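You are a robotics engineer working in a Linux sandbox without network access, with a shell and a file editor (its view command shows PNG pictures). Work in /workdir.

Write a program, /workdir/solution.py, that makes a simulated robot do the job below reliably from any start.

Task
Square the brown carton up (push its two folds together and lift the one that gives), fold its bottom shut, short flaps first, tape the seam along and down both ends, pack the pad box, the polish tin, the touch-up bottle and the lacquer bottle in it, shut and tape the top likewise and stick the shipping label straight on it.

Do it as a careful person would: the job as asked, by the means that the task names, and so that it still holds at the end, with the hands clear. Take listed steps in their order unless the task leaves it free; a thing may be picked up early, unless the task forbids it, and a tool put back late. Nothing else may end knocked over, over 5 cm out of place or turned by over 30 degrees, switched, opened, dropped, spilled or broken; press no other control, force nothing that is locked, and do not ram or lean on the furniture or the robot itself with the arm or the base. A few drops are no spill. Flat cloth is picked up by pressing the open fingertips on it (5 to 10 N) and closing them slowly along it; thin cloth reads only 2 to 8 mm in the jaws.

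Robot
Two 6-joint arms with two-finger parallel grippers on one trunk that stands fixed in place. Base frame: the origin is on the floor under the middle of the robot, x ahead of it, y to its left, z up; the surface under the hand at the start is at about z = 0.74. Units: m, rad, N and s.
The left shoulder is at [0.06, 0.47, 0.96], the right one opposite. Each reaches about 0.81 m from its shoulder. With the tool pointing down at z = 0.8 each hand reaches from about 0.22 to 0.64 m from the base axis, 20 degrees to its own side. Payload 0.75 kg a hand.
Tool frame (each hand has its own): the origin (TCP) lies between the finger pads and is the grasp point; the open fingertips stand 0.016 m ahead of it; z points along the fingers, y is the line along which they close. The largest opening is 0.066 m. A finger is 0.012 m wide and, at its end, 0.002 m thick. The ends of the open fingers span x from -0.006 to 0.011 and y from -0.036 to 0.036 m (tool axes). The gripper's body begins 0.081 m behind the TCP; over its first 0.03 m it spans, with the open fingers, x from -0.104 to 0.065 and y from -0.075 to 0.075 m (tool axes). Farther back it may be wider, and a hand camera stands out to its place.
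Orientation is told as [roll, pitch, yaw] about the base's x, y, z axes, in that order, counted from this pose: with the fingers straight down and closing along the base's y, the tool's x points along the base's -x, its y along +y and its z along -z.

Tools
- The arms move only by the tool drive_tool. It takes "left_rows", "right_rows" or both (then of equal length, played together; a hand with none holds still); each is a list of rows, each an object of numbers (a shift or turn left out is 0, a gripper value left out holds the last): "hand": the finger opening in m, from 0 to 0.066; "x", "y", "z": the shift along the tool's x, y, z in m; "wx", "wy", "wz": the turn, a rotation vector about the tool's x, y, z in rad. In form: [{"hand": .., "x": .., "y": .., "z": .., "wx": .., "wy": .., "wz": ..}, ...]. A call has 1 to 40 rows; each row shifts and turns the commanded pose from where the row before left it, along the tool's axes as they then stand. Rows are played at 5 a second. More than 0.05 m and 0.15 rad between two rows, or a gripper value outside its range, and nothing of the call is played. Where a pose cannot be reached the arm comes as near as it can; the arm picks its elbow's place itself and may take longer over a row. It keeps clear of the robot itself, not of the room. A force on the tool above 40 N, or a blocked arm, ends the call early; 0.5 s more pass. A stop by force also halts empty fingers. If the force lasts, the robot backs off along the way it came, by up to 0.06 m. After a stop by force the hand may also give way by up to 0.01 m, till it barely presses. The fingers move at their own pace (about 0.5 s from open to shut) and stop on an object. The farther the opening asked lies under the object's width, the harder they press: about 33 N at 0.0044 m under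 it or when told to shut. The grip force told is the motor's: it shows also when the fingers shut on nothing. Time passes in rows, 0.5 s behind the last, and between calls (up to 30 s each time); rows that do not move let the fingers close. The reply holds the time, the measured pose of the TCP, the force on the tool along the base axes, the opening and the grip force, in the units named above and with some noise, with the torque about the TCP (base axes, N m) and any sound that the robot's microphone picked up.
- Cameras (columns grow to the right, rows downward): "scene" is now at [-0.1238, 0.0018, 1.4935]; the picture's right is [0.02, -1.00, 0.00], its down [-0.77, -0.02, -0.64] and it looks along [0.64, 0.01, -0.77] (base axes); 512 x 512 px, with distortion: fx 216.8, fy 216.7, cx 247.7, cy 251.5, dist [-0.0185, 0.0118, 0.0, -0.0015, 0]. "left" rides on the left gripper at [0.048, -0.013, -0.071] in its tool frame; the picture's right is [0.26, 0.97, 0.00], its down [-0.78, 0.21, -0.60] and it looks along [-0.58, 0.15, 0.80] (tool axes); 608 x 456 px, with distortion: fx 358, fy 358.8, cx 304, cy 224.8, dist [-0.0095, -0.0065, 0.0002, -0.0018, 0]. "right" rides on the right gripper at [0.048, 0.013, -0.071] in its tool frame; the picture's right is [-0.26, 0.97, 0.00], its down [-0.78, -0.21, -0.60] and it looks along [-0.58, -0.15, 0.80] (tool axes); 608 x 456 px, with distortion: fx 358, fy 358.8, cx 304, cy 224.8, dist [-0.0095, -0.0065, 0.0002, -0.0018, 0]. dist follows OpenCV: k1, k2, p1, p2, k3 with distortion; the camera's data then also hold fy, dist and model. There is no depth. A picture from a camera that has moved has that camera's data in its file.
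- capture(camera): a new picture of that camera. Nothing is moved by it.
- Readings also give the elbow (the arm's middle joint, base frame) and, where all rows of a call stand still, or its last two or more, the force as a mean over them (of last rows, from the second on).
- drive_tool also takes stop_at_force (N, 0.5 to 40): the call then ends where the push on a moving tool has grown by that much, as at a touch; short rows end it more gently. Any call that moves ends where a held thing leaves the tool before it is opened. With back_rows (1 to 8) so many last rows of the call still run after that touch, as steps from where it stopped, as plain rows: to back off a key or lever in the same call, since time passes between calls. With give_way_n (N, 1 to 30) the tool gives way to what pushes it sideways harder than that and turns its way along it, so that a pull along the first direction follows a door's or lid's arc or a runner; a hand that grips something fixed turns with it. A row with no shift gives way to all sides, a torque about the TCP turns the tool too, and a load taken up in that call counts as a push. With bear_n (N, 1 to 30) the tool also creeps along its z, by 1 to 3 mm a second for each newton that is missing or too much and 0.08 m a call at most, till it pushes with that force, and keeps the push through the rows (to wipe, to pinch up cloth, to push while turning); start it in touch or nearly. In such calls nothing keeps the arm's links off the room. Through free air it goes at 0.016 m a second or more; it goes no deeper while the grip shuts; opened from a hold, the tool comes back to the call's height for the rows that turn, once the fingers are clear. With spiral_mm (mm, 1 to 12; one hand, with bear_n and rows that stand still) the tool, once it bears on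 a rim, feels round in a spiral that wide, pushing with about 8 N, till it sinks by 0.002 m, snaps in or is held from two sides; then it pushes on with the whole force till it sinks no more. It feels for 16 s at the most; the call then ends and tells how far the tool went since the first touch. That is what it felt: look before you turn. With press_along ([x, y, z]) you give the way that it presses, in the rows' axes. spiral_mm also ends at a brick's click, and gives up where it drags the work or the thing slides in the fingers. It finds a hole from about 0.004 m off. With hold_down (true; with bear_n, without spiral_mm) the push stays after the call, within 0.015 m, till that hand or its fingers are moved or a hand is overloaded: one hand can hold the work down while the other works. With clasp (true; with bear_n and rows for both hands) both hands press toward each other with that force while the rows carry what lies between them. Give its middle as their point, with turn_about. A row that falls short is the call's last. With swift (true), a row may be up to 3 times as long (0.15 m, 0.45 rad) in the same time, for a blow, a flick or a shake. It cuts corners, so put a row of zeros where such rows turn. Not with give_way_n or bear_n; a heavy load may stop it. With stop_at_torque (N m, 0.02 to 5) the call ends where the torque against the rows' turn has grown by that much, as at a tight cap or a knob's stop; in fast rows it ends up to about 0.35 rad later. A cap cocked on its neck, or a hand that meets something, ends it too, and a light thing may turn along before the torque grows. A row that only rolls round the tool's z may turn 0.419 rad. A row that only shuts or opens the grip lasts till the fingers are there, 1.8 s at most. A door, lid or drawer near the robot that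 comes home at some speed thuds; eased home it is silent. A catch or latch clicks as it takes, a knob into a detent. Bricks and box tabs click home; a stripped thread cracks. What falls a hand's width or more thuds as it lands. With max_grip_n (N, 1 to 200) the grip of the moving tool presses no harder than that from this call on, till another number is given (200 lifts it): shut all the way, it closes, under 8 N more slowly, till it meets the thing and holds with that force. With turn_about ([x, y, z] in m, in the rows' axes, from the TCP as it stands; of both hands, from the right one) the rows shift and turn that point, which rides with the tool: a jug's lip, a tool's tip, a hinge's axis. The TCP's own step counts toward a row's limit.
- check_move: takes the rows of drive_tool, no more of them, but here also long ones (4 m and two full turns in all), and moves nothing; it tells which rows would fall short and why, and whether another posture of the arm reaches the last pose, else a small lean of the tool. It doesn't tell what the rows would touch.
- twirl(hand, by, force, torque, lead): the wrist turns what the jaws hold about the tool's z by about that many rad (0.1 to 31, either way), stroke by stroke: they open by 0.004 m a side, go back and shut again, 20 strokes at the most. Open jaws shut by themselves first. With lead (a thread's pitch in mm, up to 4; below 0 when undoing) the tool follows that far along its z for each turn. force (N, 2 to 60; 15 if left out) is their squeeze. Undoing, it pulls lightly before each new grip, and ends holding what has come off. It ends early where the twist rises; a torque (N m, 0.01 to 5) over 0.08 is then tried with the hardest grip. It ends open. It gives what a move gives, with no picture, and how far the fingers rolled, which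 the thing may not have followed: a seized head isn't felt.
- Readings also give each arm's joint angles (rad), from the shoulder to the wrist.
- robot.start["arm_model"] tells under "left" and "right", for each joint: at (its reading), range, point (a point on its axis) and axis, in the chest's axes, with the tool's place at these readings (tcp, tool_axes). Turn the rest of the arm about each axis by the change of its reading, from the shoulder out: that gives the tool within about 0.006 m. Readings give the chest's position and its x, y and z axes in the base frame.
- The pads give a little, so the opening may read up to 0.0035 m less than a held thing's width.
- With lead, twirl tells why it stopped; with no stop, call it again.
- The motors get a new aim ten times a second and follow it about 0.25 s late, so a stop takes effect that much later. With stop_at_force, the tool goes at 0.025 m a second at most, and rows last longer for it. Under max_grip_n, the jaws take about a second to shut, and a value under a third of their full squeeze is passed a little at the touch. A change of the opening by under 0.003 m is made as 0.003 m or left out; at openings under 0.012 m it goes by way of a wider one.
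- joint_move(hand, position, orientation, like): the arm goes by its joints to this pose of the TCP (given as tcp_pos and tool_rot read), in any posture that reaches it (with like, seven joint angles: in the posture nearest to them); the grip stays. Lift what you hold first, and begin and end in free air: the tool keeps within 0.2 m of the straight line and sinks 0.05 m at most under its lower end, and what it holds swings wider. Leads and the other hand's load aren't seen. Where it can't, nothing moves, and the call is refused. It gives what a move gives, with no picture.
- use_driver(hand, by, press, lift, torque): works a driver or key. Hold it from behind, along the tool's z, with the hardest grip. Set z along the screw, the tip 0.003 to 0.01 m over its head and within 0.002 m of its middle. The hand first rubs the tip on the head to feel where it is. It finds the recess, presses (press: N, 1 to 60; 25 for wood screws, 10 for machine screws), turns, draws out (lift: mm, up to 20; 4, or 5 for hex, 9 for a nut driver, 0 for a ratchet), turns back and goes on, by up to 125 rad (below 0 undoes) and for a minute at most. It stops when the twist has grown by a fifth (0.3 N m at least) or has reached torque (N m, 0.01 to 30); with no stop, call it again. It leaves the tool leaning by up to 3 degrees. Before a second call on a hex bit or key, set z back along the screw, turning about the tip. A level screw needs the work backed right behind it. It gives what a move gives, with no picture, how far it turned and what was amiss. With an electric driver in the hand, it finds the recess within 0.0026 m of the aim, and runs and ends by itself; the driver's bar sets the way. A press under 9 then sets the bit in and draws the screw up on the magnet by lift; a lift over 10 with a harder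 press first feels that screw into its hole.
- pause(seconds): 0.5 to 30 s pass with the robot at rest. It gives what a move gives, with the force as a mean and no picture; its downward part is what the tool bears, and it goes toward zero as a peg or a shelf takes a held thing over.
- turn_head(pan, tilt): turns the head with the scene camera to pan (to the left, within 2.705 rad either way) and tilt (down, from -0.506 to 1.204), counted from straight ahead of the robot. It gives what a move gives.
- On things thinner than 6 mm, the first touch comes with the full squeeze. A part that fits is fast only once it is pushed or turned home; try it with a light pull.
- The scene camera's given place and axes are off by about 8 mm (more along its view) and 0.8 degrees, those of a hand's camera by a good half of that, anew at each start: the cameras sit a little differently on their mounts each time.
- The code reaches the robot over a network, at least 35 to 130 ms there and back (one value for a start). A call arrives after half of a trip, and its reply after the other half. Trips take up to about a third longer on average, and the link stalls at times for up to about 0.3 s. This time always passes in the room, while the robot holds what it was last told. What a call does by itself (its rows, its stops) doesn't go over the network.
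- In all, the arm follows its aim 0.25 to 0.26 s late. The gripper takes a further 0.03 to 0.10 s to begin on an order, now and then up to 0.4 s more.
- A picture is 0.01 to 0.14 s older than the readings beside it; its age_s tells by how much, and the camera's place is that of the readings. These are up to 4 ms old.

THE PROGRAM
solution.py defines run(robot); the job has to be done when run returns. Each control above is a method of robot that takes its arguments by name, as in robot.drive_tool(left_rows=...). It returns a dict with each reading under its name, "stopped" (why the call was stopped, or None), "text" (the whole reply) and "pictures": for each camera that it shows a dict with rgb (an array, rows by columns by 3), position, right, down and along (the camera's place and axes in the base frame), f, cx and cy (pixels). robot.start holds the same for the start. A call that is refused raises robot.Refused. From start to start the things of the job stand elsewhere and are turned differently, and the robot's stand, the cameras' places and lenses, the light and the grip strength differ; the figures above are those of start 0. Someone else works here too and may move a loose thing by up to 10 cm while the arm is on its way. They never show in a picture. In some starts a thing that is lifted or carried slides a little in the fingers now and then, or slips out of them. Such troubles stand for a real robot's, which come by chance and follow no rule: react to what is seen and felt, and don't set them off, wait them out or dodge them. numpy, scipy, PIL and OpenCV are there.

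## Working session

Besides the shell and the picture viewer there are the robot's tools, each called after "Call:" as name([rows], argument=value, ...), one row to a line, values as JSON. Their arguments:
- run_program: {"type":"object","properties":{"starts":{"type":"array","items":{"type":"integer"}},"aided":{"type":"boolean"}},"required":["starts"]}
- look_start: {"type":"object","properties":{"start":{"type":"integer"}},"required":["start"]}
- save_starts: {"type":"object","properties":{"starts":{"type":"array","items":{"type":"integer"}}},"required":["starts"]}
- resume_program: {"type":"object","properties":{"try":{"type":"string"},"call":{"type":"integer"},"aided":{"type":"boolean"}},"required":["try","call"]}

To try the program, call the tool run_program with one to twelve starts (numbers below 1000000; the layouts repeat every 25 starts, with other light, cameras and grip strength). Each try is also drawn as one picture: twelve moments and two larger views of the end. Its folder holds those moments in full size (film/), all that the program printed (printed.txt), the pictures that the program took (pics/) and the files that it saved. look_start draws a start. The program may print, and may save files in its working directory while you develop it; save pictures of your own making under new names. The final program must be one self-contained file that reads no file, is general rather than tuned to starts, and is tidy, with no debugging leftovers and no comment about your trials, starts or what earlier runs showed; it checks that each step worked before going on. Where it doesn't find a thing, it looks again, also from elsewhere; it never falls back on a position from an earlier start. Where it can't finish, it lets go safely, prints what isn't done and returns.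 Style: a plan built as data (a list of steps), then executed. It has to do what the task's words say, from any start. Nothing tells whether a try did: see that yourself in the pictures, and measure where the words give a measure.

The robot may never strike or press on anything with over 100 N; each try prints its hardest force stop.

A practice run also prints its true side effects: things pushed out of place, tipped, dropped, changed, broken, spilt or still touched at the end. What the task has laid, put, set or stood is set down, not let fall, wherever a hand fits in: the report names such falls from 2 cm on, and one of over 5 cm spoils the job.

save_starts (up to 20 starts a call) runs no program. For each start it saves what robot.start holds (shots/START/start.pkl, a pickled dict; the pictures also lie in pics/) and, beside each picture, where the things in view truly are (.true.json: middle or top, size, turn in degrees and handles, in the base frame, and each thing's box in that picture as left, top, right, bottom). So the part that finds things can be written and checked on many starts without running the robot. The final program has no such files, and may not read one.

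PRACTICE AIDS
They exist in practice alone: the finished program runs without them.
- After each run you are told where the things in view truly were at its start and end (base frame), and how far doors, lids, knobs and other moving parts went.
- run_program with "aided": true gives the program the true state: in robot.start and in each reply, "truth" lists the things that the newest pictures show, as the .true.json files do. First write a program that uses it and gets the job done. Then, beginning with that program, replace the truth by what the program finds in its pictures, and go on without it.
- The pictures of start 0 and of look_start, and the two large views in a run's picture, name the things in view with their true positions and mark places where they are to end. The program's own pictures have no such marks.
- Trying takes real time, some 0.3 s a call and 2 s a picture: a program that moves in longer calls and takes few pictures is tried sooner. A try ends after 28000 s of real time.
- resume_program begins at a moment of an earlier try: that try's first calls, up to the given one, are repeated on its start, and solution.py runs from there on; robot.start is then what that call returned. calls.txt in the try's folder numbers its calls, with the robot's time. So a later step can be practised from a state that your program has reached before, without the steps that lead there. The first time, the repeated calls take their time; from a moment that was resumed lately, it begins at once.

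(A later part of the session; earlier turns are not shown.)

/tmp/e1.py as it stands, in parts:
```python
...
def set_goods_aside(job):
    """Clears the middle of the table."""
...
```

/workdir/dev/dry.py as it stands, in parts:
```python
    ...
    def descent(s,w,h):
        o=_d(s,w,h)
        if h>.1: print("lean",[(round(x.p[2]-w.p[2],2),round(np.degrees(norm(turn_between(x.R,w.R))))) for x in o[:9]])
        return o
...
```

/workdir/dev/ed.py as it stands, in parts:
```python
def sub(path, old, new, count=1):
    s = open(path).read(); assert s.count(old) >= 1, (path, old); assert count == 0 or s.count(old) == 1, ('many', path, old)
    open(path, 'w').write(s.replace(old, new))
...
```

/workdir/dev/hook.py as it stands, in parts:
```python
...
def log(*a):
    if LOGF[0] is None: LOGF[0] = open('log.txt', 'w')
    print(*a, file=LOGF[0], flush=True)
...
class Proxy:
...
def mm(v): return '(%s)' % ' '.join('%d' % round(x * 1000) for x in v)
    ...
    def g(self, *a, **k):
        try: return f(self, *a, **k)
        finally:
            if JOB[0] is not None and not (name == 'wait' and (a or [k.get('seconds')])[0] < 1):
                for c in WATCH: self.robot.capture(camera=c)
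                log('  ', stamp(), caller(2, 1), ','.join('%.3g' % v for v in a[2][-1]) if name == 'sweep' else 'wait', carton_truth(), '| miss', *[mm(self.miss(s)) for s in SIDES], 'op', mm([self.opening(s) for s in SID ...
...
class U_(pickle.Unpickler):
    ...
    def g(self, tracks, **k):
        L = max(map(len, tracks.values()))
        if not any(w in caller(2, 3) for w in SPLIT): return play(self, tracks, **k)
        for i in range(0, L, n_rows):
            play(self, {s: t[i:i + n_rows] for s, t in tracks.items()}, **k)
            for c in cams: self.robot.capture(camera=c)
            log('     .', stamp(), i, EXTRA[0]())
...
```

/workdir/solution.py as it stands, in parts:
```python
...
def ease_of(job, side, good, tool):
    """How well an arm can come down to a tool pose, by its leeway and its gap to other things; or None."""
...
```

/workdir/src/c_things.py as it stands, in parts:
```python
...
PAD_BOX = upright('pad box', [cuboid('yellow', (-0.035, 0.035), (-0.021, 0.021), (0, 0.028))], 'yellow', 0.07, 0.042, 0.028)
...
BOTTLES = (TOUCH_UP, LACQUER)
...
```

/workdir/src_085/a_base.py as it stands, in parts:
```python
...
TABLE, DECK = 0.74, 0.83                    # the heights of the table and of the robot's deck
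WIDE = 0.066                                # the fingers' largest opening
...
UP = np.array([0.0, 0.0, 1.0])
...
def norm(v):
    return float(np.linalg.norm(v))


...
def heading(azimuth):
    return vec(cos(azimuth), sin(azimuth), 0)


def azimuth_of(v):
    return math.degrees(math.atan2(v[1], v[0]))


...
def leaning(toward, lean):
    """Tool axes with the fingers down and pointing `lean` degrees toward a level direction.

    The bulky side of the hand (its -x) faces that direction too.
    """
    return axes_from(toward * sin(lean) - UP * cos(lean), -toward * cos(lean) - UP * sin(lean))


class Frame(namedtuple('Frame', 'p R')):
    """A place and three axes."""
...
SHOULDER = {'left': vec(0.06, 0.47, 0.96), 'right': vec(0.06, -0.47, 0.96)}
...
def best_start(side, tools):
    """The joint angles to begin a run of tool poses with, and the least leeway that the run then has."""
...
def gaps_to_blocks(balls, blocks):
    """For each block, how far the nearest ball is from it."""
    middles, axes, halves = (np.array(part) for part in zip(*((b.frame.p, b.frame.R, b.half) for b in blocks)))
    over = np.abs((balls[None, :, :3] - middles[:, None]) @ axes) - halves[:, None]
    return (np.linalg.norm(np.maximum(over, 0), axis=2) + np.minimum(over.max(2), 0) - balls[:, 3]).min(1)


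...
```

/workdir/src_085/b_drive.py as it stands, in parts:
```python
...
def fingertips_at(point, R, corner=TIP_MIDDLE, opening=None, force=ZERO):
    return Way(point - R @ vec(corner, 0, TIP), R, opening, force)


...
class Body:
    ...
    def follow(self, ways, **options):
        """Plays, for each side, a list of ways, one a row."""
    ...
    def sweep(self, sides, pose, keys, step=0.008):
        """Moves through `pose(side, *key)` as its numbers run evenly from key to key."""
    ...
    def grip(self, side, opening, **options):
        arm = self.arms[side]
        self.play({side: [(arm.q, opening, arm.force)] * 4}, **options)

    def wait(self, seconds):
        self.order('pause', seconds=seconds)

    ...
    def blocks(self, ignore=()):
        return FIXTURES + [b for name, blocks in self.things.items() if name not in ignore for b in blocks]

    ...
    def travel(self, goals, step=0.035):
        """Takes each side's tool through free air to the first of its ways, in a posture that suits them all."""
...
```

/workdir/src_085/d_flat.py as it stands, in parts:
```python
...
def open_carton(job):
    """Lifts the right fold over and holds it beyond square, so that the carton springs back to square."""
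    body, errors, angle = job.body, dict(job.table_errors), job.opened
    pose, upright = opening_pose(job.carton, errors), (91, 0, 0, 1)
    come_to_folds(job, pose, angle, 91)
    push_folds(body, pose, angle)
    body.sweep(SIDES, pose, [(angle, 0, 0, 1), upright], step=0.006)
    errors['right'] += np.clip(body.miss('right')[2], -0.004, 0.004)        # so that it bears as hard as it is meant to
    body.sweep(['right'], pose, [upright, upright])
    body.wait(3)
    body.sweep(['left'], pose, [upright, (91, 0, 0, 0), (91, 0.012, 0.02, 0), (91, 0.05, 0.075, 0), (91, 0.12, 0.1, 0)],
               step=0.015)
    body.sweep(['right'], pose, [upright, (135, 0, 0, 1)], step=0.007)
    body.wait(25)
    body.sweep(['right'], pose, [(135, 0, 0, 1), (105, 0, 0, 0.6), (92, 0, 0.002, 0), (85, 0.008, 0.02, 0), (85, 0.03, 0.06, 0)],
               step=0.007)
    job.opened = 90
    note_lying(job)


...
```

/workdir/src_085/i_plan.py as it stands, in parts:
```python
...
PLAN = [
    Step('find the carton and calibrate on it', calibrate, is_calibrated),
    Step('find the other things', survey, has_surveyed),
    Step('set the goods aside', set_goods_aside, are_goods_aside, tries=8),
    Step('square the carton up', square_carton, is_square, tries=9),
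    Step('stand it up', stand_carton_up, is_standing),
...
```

```bash
cd /workdir && cat src/f_tape.py src/h_label.py
```

```text
# ---------------------------------------------------------------- taping

def gun_grasp(x, y, z, pitch):
    return Frame(vec(x, y, z), rot_y(-math.radians(pitch)) @ HAND_DOWN @ yawed(180))


GUN_GRASP = gun_grasp(-0.187, 0.0316, -0.003, 10)       # the tool as it takes the lying gun
GUN_HANGING = gun_grasp(-0.193, 0.033, -0.007, 52)      # and once the gun has swung down to its stop
GUN_SWING = vec(0, 1, 0, 1, 0, 1)                       # the turns and shifts that the fingers leave it
GUN_BALLS = np.array([(x, y, z, 0.018) for x, y in ((0, 0), (-0.012, 0.018), (-0.035, 0.03)) for z in (-0.014, 0.014)]
                     + [(-0.105 + 0.027 * cos(a), 0.06 + 0.027 * sin(a), 0, 0.034) for a in range(0, 360, 60)]
                     + [(x, 0.0316, 0, 0.02) for x in np.linspace(-0.17, -0.283, 5)])


def gun_load(grasp):
    balls = np.c_[grasp.local(GUN_BALLS[:, :3]), GUN_BALLS[:, 3]]
    return Load(balls, 0.35, grasp.local((-0.11, 0.04, 0)), grasp.local(ZERO))


def measure_grasp(job, heed=1):
    """Sees how the gun sits in the left hand, and takes over the turns and shifts that it is to `heed`.

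    Returns whether the gun was seen.
    """
    body, (_, grasp) = job.body, job.held['left']
    view, tool = job.eyes.snap('left'), body.tool('left')
    result = fit([view], lambda change: (placed(tool * nudged(grasp, change).inverse, GUN.shape), [view.frame]),
                 np.zeros(6), (0.02, 0.1, 0.02, 0.006, 0.0015, 0.006), (0.02, 0.012, 0.006, 0.003, 0.002))
    if result.support > 0.4:
        grasp = nudged(grasp, result.values * heed)
        job.held['left'], body.arms['left'].load = (GUN, grasp), gun_load(grasp)
    return result.support > 0.4


class Roller:
    """Steers the gun's roller over the carton."""

    def __init__(self, job, key):
        self.job, self.body, self.box = job, job.body, job.carton
        self.key = vec(*key)    # where it was last sent
        self.stray = ZERO       # how far the soft arm lets it stray sideways for each newton of its push
        self.aside = 0.0        # how far beside the seam it is steered

    def pose(self, _, along, height, pitch, push_along, push_up):
        """The roller at `along` and `height` from the middle of the lid, the handle raised by `pitch`."""
        seam = self.box.R[:, 0]
        x, y = -seam * cos(pitch) - UP * sin(pitch), -seam * sin(pitch) + UP * cos(pitch)
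        force = seam * push_along + UP * push_up
        gun = Frame(self.box.at(along, self.aside, CARD + height) - self.stray * norm(force), np.c_[x, y, np.cross(x, y)])
        return Way(*(gun * self.job.held['left'][1]), force=force)

    def roll(self, keys, step=0.005):
        """Goes on through these keys; returns where along the seam it has got to."""
        arm = self.body.arms['left']
        self.body.sweep(['left'], self.pose, [self.key, *keys], step)
        self.key, place, push = vec(*keys[-1]), self.body.tool('left').place(arm.load.point), norm(arm.force)
        off = place - Frame(*arm.way[:2]).place(arm.load.point)
        self.stray = np.clip(off - arm.force * (off @ arm.force) / push ** 2, -0.012, 0.012) / push if push > 3 else ZERO
        along, _, height = self.box.local(place)
        require(height > CARD + self.key[1] - 0.013, 'the roller has slipped off the lid')
        return along

    def press(self, keys):
        """Rolls from key to key.

        Where no tape is heard to come off, it looks whether the gun has swung in the fingers, and goes over that stretch
        again, harder and to either side.
        """
        for last in keys:
            first = self.key
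            self.roll([last])
            for aside, gain in ((self.aside, 1.15), (-0.007, 1.15), (0.006, 1.3)):
                if 'rip' not in self.body.sounds:
                    measure_grasp(self.job, GUN_SWING)
                    self.aside, harder = aside, vec(1, 1, 1, gain, gain)
                    self.roll([last * harder])
                    self.roll([first * harder, last * harder])
            self.key, self.aside = vec(*last), self.aside if 'rip' in self.body.sounds else 0.0
            self.body.sounds.clear()


def hold_pose(box):
    """The right hand's open fingertips on the lid, one on each long flap."""
    def pose(_, along, across, height, push):
        R = leaning(heading(box.yaw + np.interp(height, (0, 0.045), (52, 40))), 40)
        return fingertips_at(box.at(along, across, CARD + height), R, TIP_FRONT, WIDE, -UP * push)
    return pose


TAIL = 0.043
GUN_NEAR = [(-0.138, -0.03, 92, 0, 0), (-0.13, -TAIL, 92, 0, 0)]
GUN_TO_WALL = [(-0.118, -TAIL, 92, 0, 0)]
GUN_UP_WALL = [(-0.115, -TAIL, 92, 5.5, 0), (-0.115, -0.012, 92, 5.5, 1)]
GUN_OFF_WALL = [(-0.115, -0.004, 92, 0, 1)]
GUN_ONTO_LID = [(-0.117, 0.018, 92, 0, 1), (-0.076, 0.018, 92, 1, 0), (-0.076, 0.012, 92, 0, -7), (-0.076, 0.012, 92, 0, -14)]
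GUN_TO_EDGE = [(along, 0.012, 92, 0, -14) for along in (-0.081, -0.088, -0.089, -0.091)]
GUN_ALONG = [(along, 0.012, np.interp(along, (-0.069, 0, 0.085), (88, 64, 39)), 0, np.interp(along, (-0.04, 0.085), (-14, -9)))
             for along in np.linspace(-0.066, 0.085, 7)]
GUN_OFF_LID = [(0.1, 0.012, 35, 1, -6), (0.112, 0.01, 35, 2, 0), (0.121, 0.005, 35, 1, 0), (0.121, -0.011, 35, 0, -1)]
GUN_DOWN_WALL = [(0.115, -0.011, 35, -6.5, -1), (0.115, -TAIL + 0.003, 35, -6.5, -1)]
GUN_CUT = [(0.115, -TAIL, 58, -5, 0), (0.115, -TAIL, 58, 0, 0), (0.135, -TAIL, 58, 0, 0), (0.135, 0.03, 58, 0, 0)]
HOLD_FAR = [(0.065, 0, 0.07, 0), (0.065, 0, 0.04, 0), (0.065, 0, 0, 20)]
HOLD_ASIDE = [HOLD_FAR[-1], (0.065, 0, 0, 0), (0.065, -0.01, 0.02, 0), (-0.03, -0.16, 0.05, 0)]
HOLD_NEAR = [HOLD_ASIDE[-1], (-0.05, 0, 0.04, 0), (-0.05, 0, 0.005, 0), (-0.05, 0, 0, 0), (-0.05, 0, 0, 15)]
HOLD_AWAY = [HOLD_NEAR[-1], (-0.05, 0, 0, 0), (-0.05, 0, 0.03, 0), HOLD_ASIDE[-1]]
GUN_KEYS = GUN_NEAR + GUN_UP_WALL + GUN_ONTO_LID + GUN_ALONG + GUN_OFF_LID + GUN_CUT
HOLD_KEYS = HOLD_FAR + HOLD_ASIDE + HOLD_NEAR + HOLD_AWAY


def take_gun(job):
    """Takes the gun by its handle, gently at first so that it swings down to its stop as it is lifted."""
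    body = job.body
    way = Way(*(find(job, GUN) * GUN_GRASP), 0.05)
    body.travel({'left': [raised(way, 0.08), way, raised(way, 0.26)]})
    confirm(job, GUN, 'left')
    body.glide({'left': raised(way, 0.03)})
    body.settle('left')
    body.glide({'left': way}, step=0.008)
    body.grip('left', 0.0, max_grip_n=12)
    body.wait(1)
    require(0.012 < body.opening('left') < 0.03, 'the fingers missed the tape gun')
    del body.things[GUN.name]
    job.gun_home = job.gun_home or job.places[GUN.name]
    job.held['left'] = GUN, GUN_HANGING
    body.shift('left', UP * 0.16, step=0.008)
    body.wait(1)
    body.grip('left', 0.0, max_grip_n=200)
    body.arms['left'].load, body.arms['left'].opening = gun_load(GUN_HANGING), 0.02
    body.shift('left', UP * 0.08)
    require(measure_grasp(job), 'the tape gun has not come along')


def put_gun_back(job):
    """Lowers the gun onto its place, where it swings back to level between the loosened fingers."""
    body, place = job.body, job.gun_home
    way = Way(*(place * GUN_GRASP))
    body.travel({'left': [raised(way, 0.22), way]}, step=0.025)
    body.glide({'left': raised(way, 0.145)}, step=0.015)
    body.arms['left'].load = EMPTY
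    body.grip('left', 0.0, max_grip_n=12)
    body.glide({'left': raised(way, 0.002)}, step=0.008)
    body.grip('left', 0.05, max_grip_n=200)
    del job.held['left']
    job.gun_home = None
    job.note(GUN, place)
    body.shift('left', UP * 0.08, step=0.015)


def lay_tape(job):
    """One strip: up the near end wall, along the seam and down the far one, while the right hand holds the lid."""
    body, hold, roller = job.body, hold_pose(job.carton), Roller(job, GUN_NEAR[0])
    approach_carton(job, roller.pose, GUN_KEYS, sides=['left'])
    require(measure_grasp(job), 'the tape gun has slipped')
    roller.roll(GUN_NEAR, step=0.008)
    body.settle('left')
    body.approach(['right'], hold, HOLD_KEYS)
    body.sweep(['right'], hold, HOLD_FAR, step=0.005)
    roller.roll(GUN_TO_WALL)
    body.sounds.clear()
    roller.press(GUN_UP_WALL)
    roller.roll(GUN_OFF_WALL)
    roller.roll(GUN_ONTO_LID)
    measure_grasp(job, GUN_SWING)
    for key in GUN_TO_EDGE:
        if roller.roll([key]) < -0.085:
            break
    roller.press(GUN_ALONG[:1])
    body.sweep(['right'], hold, HOLD_ASIDE, step=0.015)
    roller.press(GUN_ALONG[1:])
    body.sweep(['right'], hold, HOLD_NEAR, step=0.012)
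    roller.roll(GUN_OFF_LID)
    roller.press(GUN_DOWN_WALL)
    roller.roll(GUN_CUT, step=0.006)
    body.sweep(['right'], hold, HOLD_AWAY, step=0.015)


def tape_seam(job, site):
    slide_box(job, site, 0.012, 5)
    job.body.rest('right')
    take_gun(job)
    lay_tape(job)
    job.flaps[1::2] = 90
    note_standing(job)
    put_gun_back(job)


def shows_tape(view, box, spot, normal):
    """Whether a spot of the carton has a deeper colour than the card either side of it."""
    points = box.place([vec(*spot) + (0, across, 0) for across in (-0.012, 0.012, -0.045, 0.045)])
    columns, rows = np.clip(view.project(points), 0, np.subtract(view.size, 1)).astype(int).T
    depths = np.where(view.hidden[rows, columns], math.nan, view.saturation[rows, columns])
    return unit(view.frame.p - points[0]) @ normal > 0.2 and depths[:2].sum() > 1.22 * depths[2:].sum()


def is_taped(job):
    look(job)
    box, seam, eyes = job.carton, job.carton.R[:, 0], job.eyes
    if job.flaps[1::2].min() < 70:
        return False
    spots = [((along, 0, CARD), UP) for along in np.linspace(-0.085, 0.085, 5)]
    spots += [((end * (LENGTH / 2 + CARD), 0, -0.025), end * seam) for end in (-1, 1)]
    for slant in (0.6, 0.9, 0.4):
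        eyes.go({side: eyes.near_stance(side, box.at(-INWARD[side] * 0.07, 0, 0),
                                        INWARD[side] * (seam * slant + (0, 0.4, 0)) - UP, 0.28) for side in SIDES})
        views = [eyes.snap(side) for side in SIDES]
        spots = [spot for spot in spots if not any(shows_tape(view, box, *spot) for view in views)]
        if not spots:
            return True
    return False


def return_gun(job):
    """Needed only where the gun has slipped from the hand."""
    if job.gun_home:
        take_gun(job)
        put_gun_back(job)


def is_gun_back(job):
    return job.gun_home is None


# ---------------------------------------------------------------- the label

PINCH = 0.017 - LABEL_LENGTH / 2        # where along the label the fingertips hold it
LABEL_SPOT = level(0, -0.02, CARD, 180)  # its place on the lid: along the seam, and over the tape's edge


def pinch_pose(label, skew):
    """The left fingers over and under the label's near end, pitched down."""
    def pose(_, ahead, height, pitch, opening):
        axes = label.R @ yawed(skew)
        R = axes_from(axes[:, 0] * cos(pitch) - UP * sin(pitch), -axes[:, 1])
        return fingertips_at(label.at(PINCH + ahead, 0, height), R, opening=opening)
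    return pose


def peeling_keys(pitch):
    return ([(-0.05, 0.03, pitch, 0.03), (-0.03, 0, pitch, 0.03)], [(-0.03, 0, pitch, 0.03), (0, 0, pitch, 0.03)],
            [(0, 0, pitch, 0), (-0.002, 0.02, pitch, 0), (0.01, 0.06, pitch, 0), (0, 0.13, pitch, 0)])


def plan_pinch(job, label):
    """The flattest pitch and the least skew with which the left hand gets at the label."""
    for pitch, skew in sorted(itertools.product((25, 32, 39, 46), (0, -12, 12, -24, 24)), key=lambda o: o[0] + abs(o[1])):
        ways = ways_through('left', pinch_pose(label, skew), sum(peeling_keys(pitch), []))
        start, least = best_start('left', ways)
        if least > 0.08 and all(job.body.room('left', q, 0.03, [LABEL.name]).min() > 0.008
                                for q in trace('left', ways, start)[::6]):
            return pitch, skew
    raise Failure('the label is out of reach')


def peel_label(job):
    """Takes the label off its feeder."""
    body, label = job.body, find(job, LABEL)
    pitch, skew = job.pinch = plan_pinch(job, label)
    pose, (near, pinch, peel) = pinch_pose(label, skew), peeling_keys(pitch)
    body.approach(['left'], pose, near, pinch, peel)
    body.sweep(['left'], pose, near)
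    body.settle('left')
    body.sweep(['left'], pose, pinch, step=0.005)
    body.grip('left', 0.0)
    body.wait(0.5)
    hold = label.inverse * body.tool('left')
    job.held['left'] = LABEL, hold
    body.arms['left'].load = Load(np.array([[*hold.local(ZERO), 0.055]]))
    body.sweep(['left'], pose, peel, step=0.004)


def measure_label(job):
    """How the label in the left hand is shifted and turned from where it was meant to be."""
    meant, pinch = job.body.tool('left') * job.held['left'][1].inverse, Frame(vec(PINCH, 0, 0), np.eye(3))

    def model(values):
        drooping = pinch * Frame(ZERO, turn_about((0, 1, 0), values[3])) * pinch.inverse
        return placed(meant * drooping * level(*values[:2], 0, values[2]), label_shape()), [view.frame for view in views]

    for direction in ((0.3, 0.6, -1), (0.6, 0.3, -1), (0, 0.8, -1)):
        views = [job.eyes.peer('right', meant.p, vec(*direction), 0.27), job.eyes.snap('scene')]
        result = fit(views, model, (0, 0, 0, 12), (0.004, 0.004, 8, 10), (0.02, 0.012, 0.006, 0.003, 0.002))
        if result.support > 0.4:
            return level(*result.values[:2], 0, result.values[2])
    forget_held(job, 'left')
    raise Failure('the label has not come along')


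def smoothing_pose(spot):
    """The right hand's fingertips on the label where it lies."""
    def pose(_, along, height, push):
        return fingertips_at(spot.at(along, 0, height), leaning(-spot.R[:, 0], 30), TIP_FRONT, 0.04, -UP * push)
    return pose


def lay_label(job):
    """Lays the label on the lid, far end first; the right hand holds that down while the left lets go, then smooths it."""
    body, spot, pitch, skew = job.body, job.carton * LABEL_SPOT, job.pinch[0] + 10, job.pinch[1]
    near = [(0.018, 0.1, pitch, 0), (0.018, 0.06, pitch, 0)]
    lay = [near[-1], (0.018, 0.048, pitch, 0), (0.009, 0.035, pitch, 0), (0.004, 0.02, pitch, 0), (0.001, 0.008, pitch, 0)]
    leave = [(0.001, 0.008, pitch, 0.008), (-0.03, 0.012, pitch, 0.008), (-0.06, 0.05, pitch, 0.008)]
    hold = [(0.035, 0.05, 0), (0.035, 0.012, 0), (0.035, 0, 0), (0.035, 0, 8)]
    approach_carton(job, pinch_pose(spot, skew), near, lay, leave, sides=['left'])
    pinch, smooth = pinch_pose(spot * measure_label(job).inverse, skew), smoothing_pose(spot)
    body.sweep(['left'], pinch, near)
    body.settle('left')
    body.sweep(['left'], pinch, lay, step=0.004)
    body.arms['left'].load = EMPTY
    body.approach(['right'], smooth, hold)
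    body.sweep(['right'], smooth, hold, step=0.005)
    body.grip('left', 0.008)
    del job.held['left']
    body.sweep(['left'], pinch, leave, step=0.004)
    body.rest('left')
    presses = hold[-1:]
    for before, along in itertools.pairwise(np.linspace(0.035, -0.04, 6)):
        presses += [(before, 0, 0), (before, 0.012, 0), (along, 0.012, 0), (along, 0, 0), (along, 0, 10), (along, 0, 10)]
    body.sweep(['right'], smooth, presses + [(-0.04, 0, 0), (-0.04, 0.05, 0)])


def stick_label(job):
    if 'left' not in job.held:
        slide_box(job, LABEL_SITE, 0.015, 8)
        job.body.rest('right')
        peel_label(job)
    lay_label(job)


def is_labelled(job):
    look(job)
    if 'left' in job.held:
        return False
    spot = job.carton * LABEL_SPOT
    sightings = (measure(LABEL._replace(shape=label_shape()), watch(job, spot.p), spot, 0.03, range(-30, 31, 5)) for _ in range(2))
    return any(found and abs(wrap(found.yaw - spot.yaw)) < 8 for found in sightings)


def put_label_back(job):
    pose, (near, pinch, peel) = pinch_pose(job.places[LABEL.name], job.pinch[1]), peeling_keys(job.pinch[0])
    job.body.approach(['left'], pose, peel[::-1], near[::-1])
    job.body.sweep(['left'], pose, peel[::-1], step=0.004)
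    forget_held(job, 'left')
    job.body.sweep(['left'], pose, pinch[::-1] + near[:1])
```

```bash
cd /workdir && export OMP_NUM_THREADS=1 OPENBLAS_NUM_THREADS=1 && python3 - <<'EOF'
exec(open('dev/ed.py').read())
sub('src/d_flat.py',"""    body.sweep(['left'], pose, [upright, (91, 0, 0, 0), (91, 0.012, 0.02, 0), (91, 0.05, 0.075, 0), (91, 0.12, 0.1, 0)],
               step=0.015)
""","""    body.sweep(['left'], pose, [upright, (91, 0, 0, 0), (91, 0.012, 0.002, 0), (91, 0.014, 0.003, 0)], step=0.004)
    body.sweep(['left'], pose, [(91, 0.014, 0.003, 0), (91, 0.02, 0.03, 0), (91, 0.05, 0.075, 0), (91, 0.12, 0.1, 0)], step=0.015)
""")
EOF
cat > dev/exp.py <<'EOF'
TRIES = 5
UNTIL = 'set the goods aside'
def knock(job):
    body = job.body; good = min(BOTTLES, key=lambda g: norm(job.places[g.name].p - SHOULDER['right']))
    top = job.places[good.name].p + UP * 0.062; rnd = np.random.default_rng(int(abs(top[1]) * 1e5))
    for _ in range(200):
        push = heading(rnd.uniform(0, 360)); R = leaning(heading(azimuth_of(top - SHOULDER['right'])), 20)
        ways = [fingertips_at(top + push * s, R, opening=0.0) for s in np.linspace(-0.04, 0.02, 7)]
        if best_start('right', ways)[1] > 0.05 and all(ease_of(job, 'right', good, Frame(w.p, w.R)) for w in ways[::6]) and all(gaps_to_blocks(np.r_[(top + push * s)[:2], TABLE + .02, .025][None], body.blocks([good.name])[1:]).min() > 0 for s in (.04, .08)): break
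    down = descent('right', ways[0], 0.06); log('   KNOCK', good.name, azimuth_of(push))
    body.travel({'right': down + ways}); body.follow({'right': down[1:] + ways[1:] + descent('right', ways[-1], 0.06)[::-1]}); body.grip('right', WIDE); body.wait(2)
    job.sure.discard(good.name)
_hs = hold_styles
def hold_styles(good, frame):
    return [s for s in _hs(good, frame) if good is not PAD_BOX or (s[0] <= 30 and abs(s[2]) < 10)]
def aside(job):
    if job.attempt == 0: knock(job)
    set_goods_aside(job)
PLAN[2] = PLAN[2]._replace(action=aside)
_shove = shove
def shove(job, good, side, ways):
    log('   SHOVE', good.name, side, mm(ways[0].p), mm(ways[-1].p), 'lean %d' % np.degrees(np.arccos(-ways[0].R[2, 2]))); _shove(job, good, side, ways)
EOF
./mk.sh && python3 -c "import solution" && python3 dev/sim.py 1 7 9 11 18 | cut -c1-250
```

```text
built
 1 t=1423 cpu=12 pol:r9 tou:r9 lac:r9 pad:r54 pinch25/0  | 6fold_short/l/arm=3 6fold_short/r/arm=3 8tape_seam/r/arm=3 15fold_short/l/arm=3 15fold_short/r/arm=3 17tape_seam/r/arm=3 18stick_labe/l/label=1
 7 t=1451 cpu=13 pol:r9 tou:r9 pad:r18 lac:l29 lac:r9 pinch25/0  | 6fold_short/l/arm=3 6fold_short/r/arm=3 8tape_seam/r/arm=3 15fold_short/l/arm=3 15fold_short/r/arm=3 17tape_seam/r/arm=3 18stick_labe/l/label=1
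 9 t=1410 cpu=12 pad:r0 lac:r9 pol:r9 tou:r19 pinch25/0  | 6fold_short/l/arm=3 6fold_short/r/arm=3 8tape_seam/r/arm=3 9turn_box_o/l/tape g=2 15fold_short/l/arm=3 15fold_short/r/arm=3 17tape_seam/r/arm=3 18stick_labe/l/label=1
11 t=1406 cpu=12 tou:r9 lac:r9 pol:r19 pad:r30 pinch25/0  | 6fold_short/l/arm=3 6fold_short/r/arm=3 8tape_seam/r/arm=3 9turn_box_o/l/tape g=2 15fold_short/l/arm=3 15fold_short/r/arm=3 17tape_seam/r/arm=3 18stick_labe/l/label=1
18 t=1415 cpu=13 pad:r0 tou:r9 lac:r9 pol:r9 pinch32/-12  | 6fold_short/l/arm=3 6fold_short/r/arm=3 8tape_seam/r/arm=3 15fold_short/l/arm=3 15fold_short/r/arm=3 17tape_seam/r/arm=3 18stick_labe/l/label=0
```

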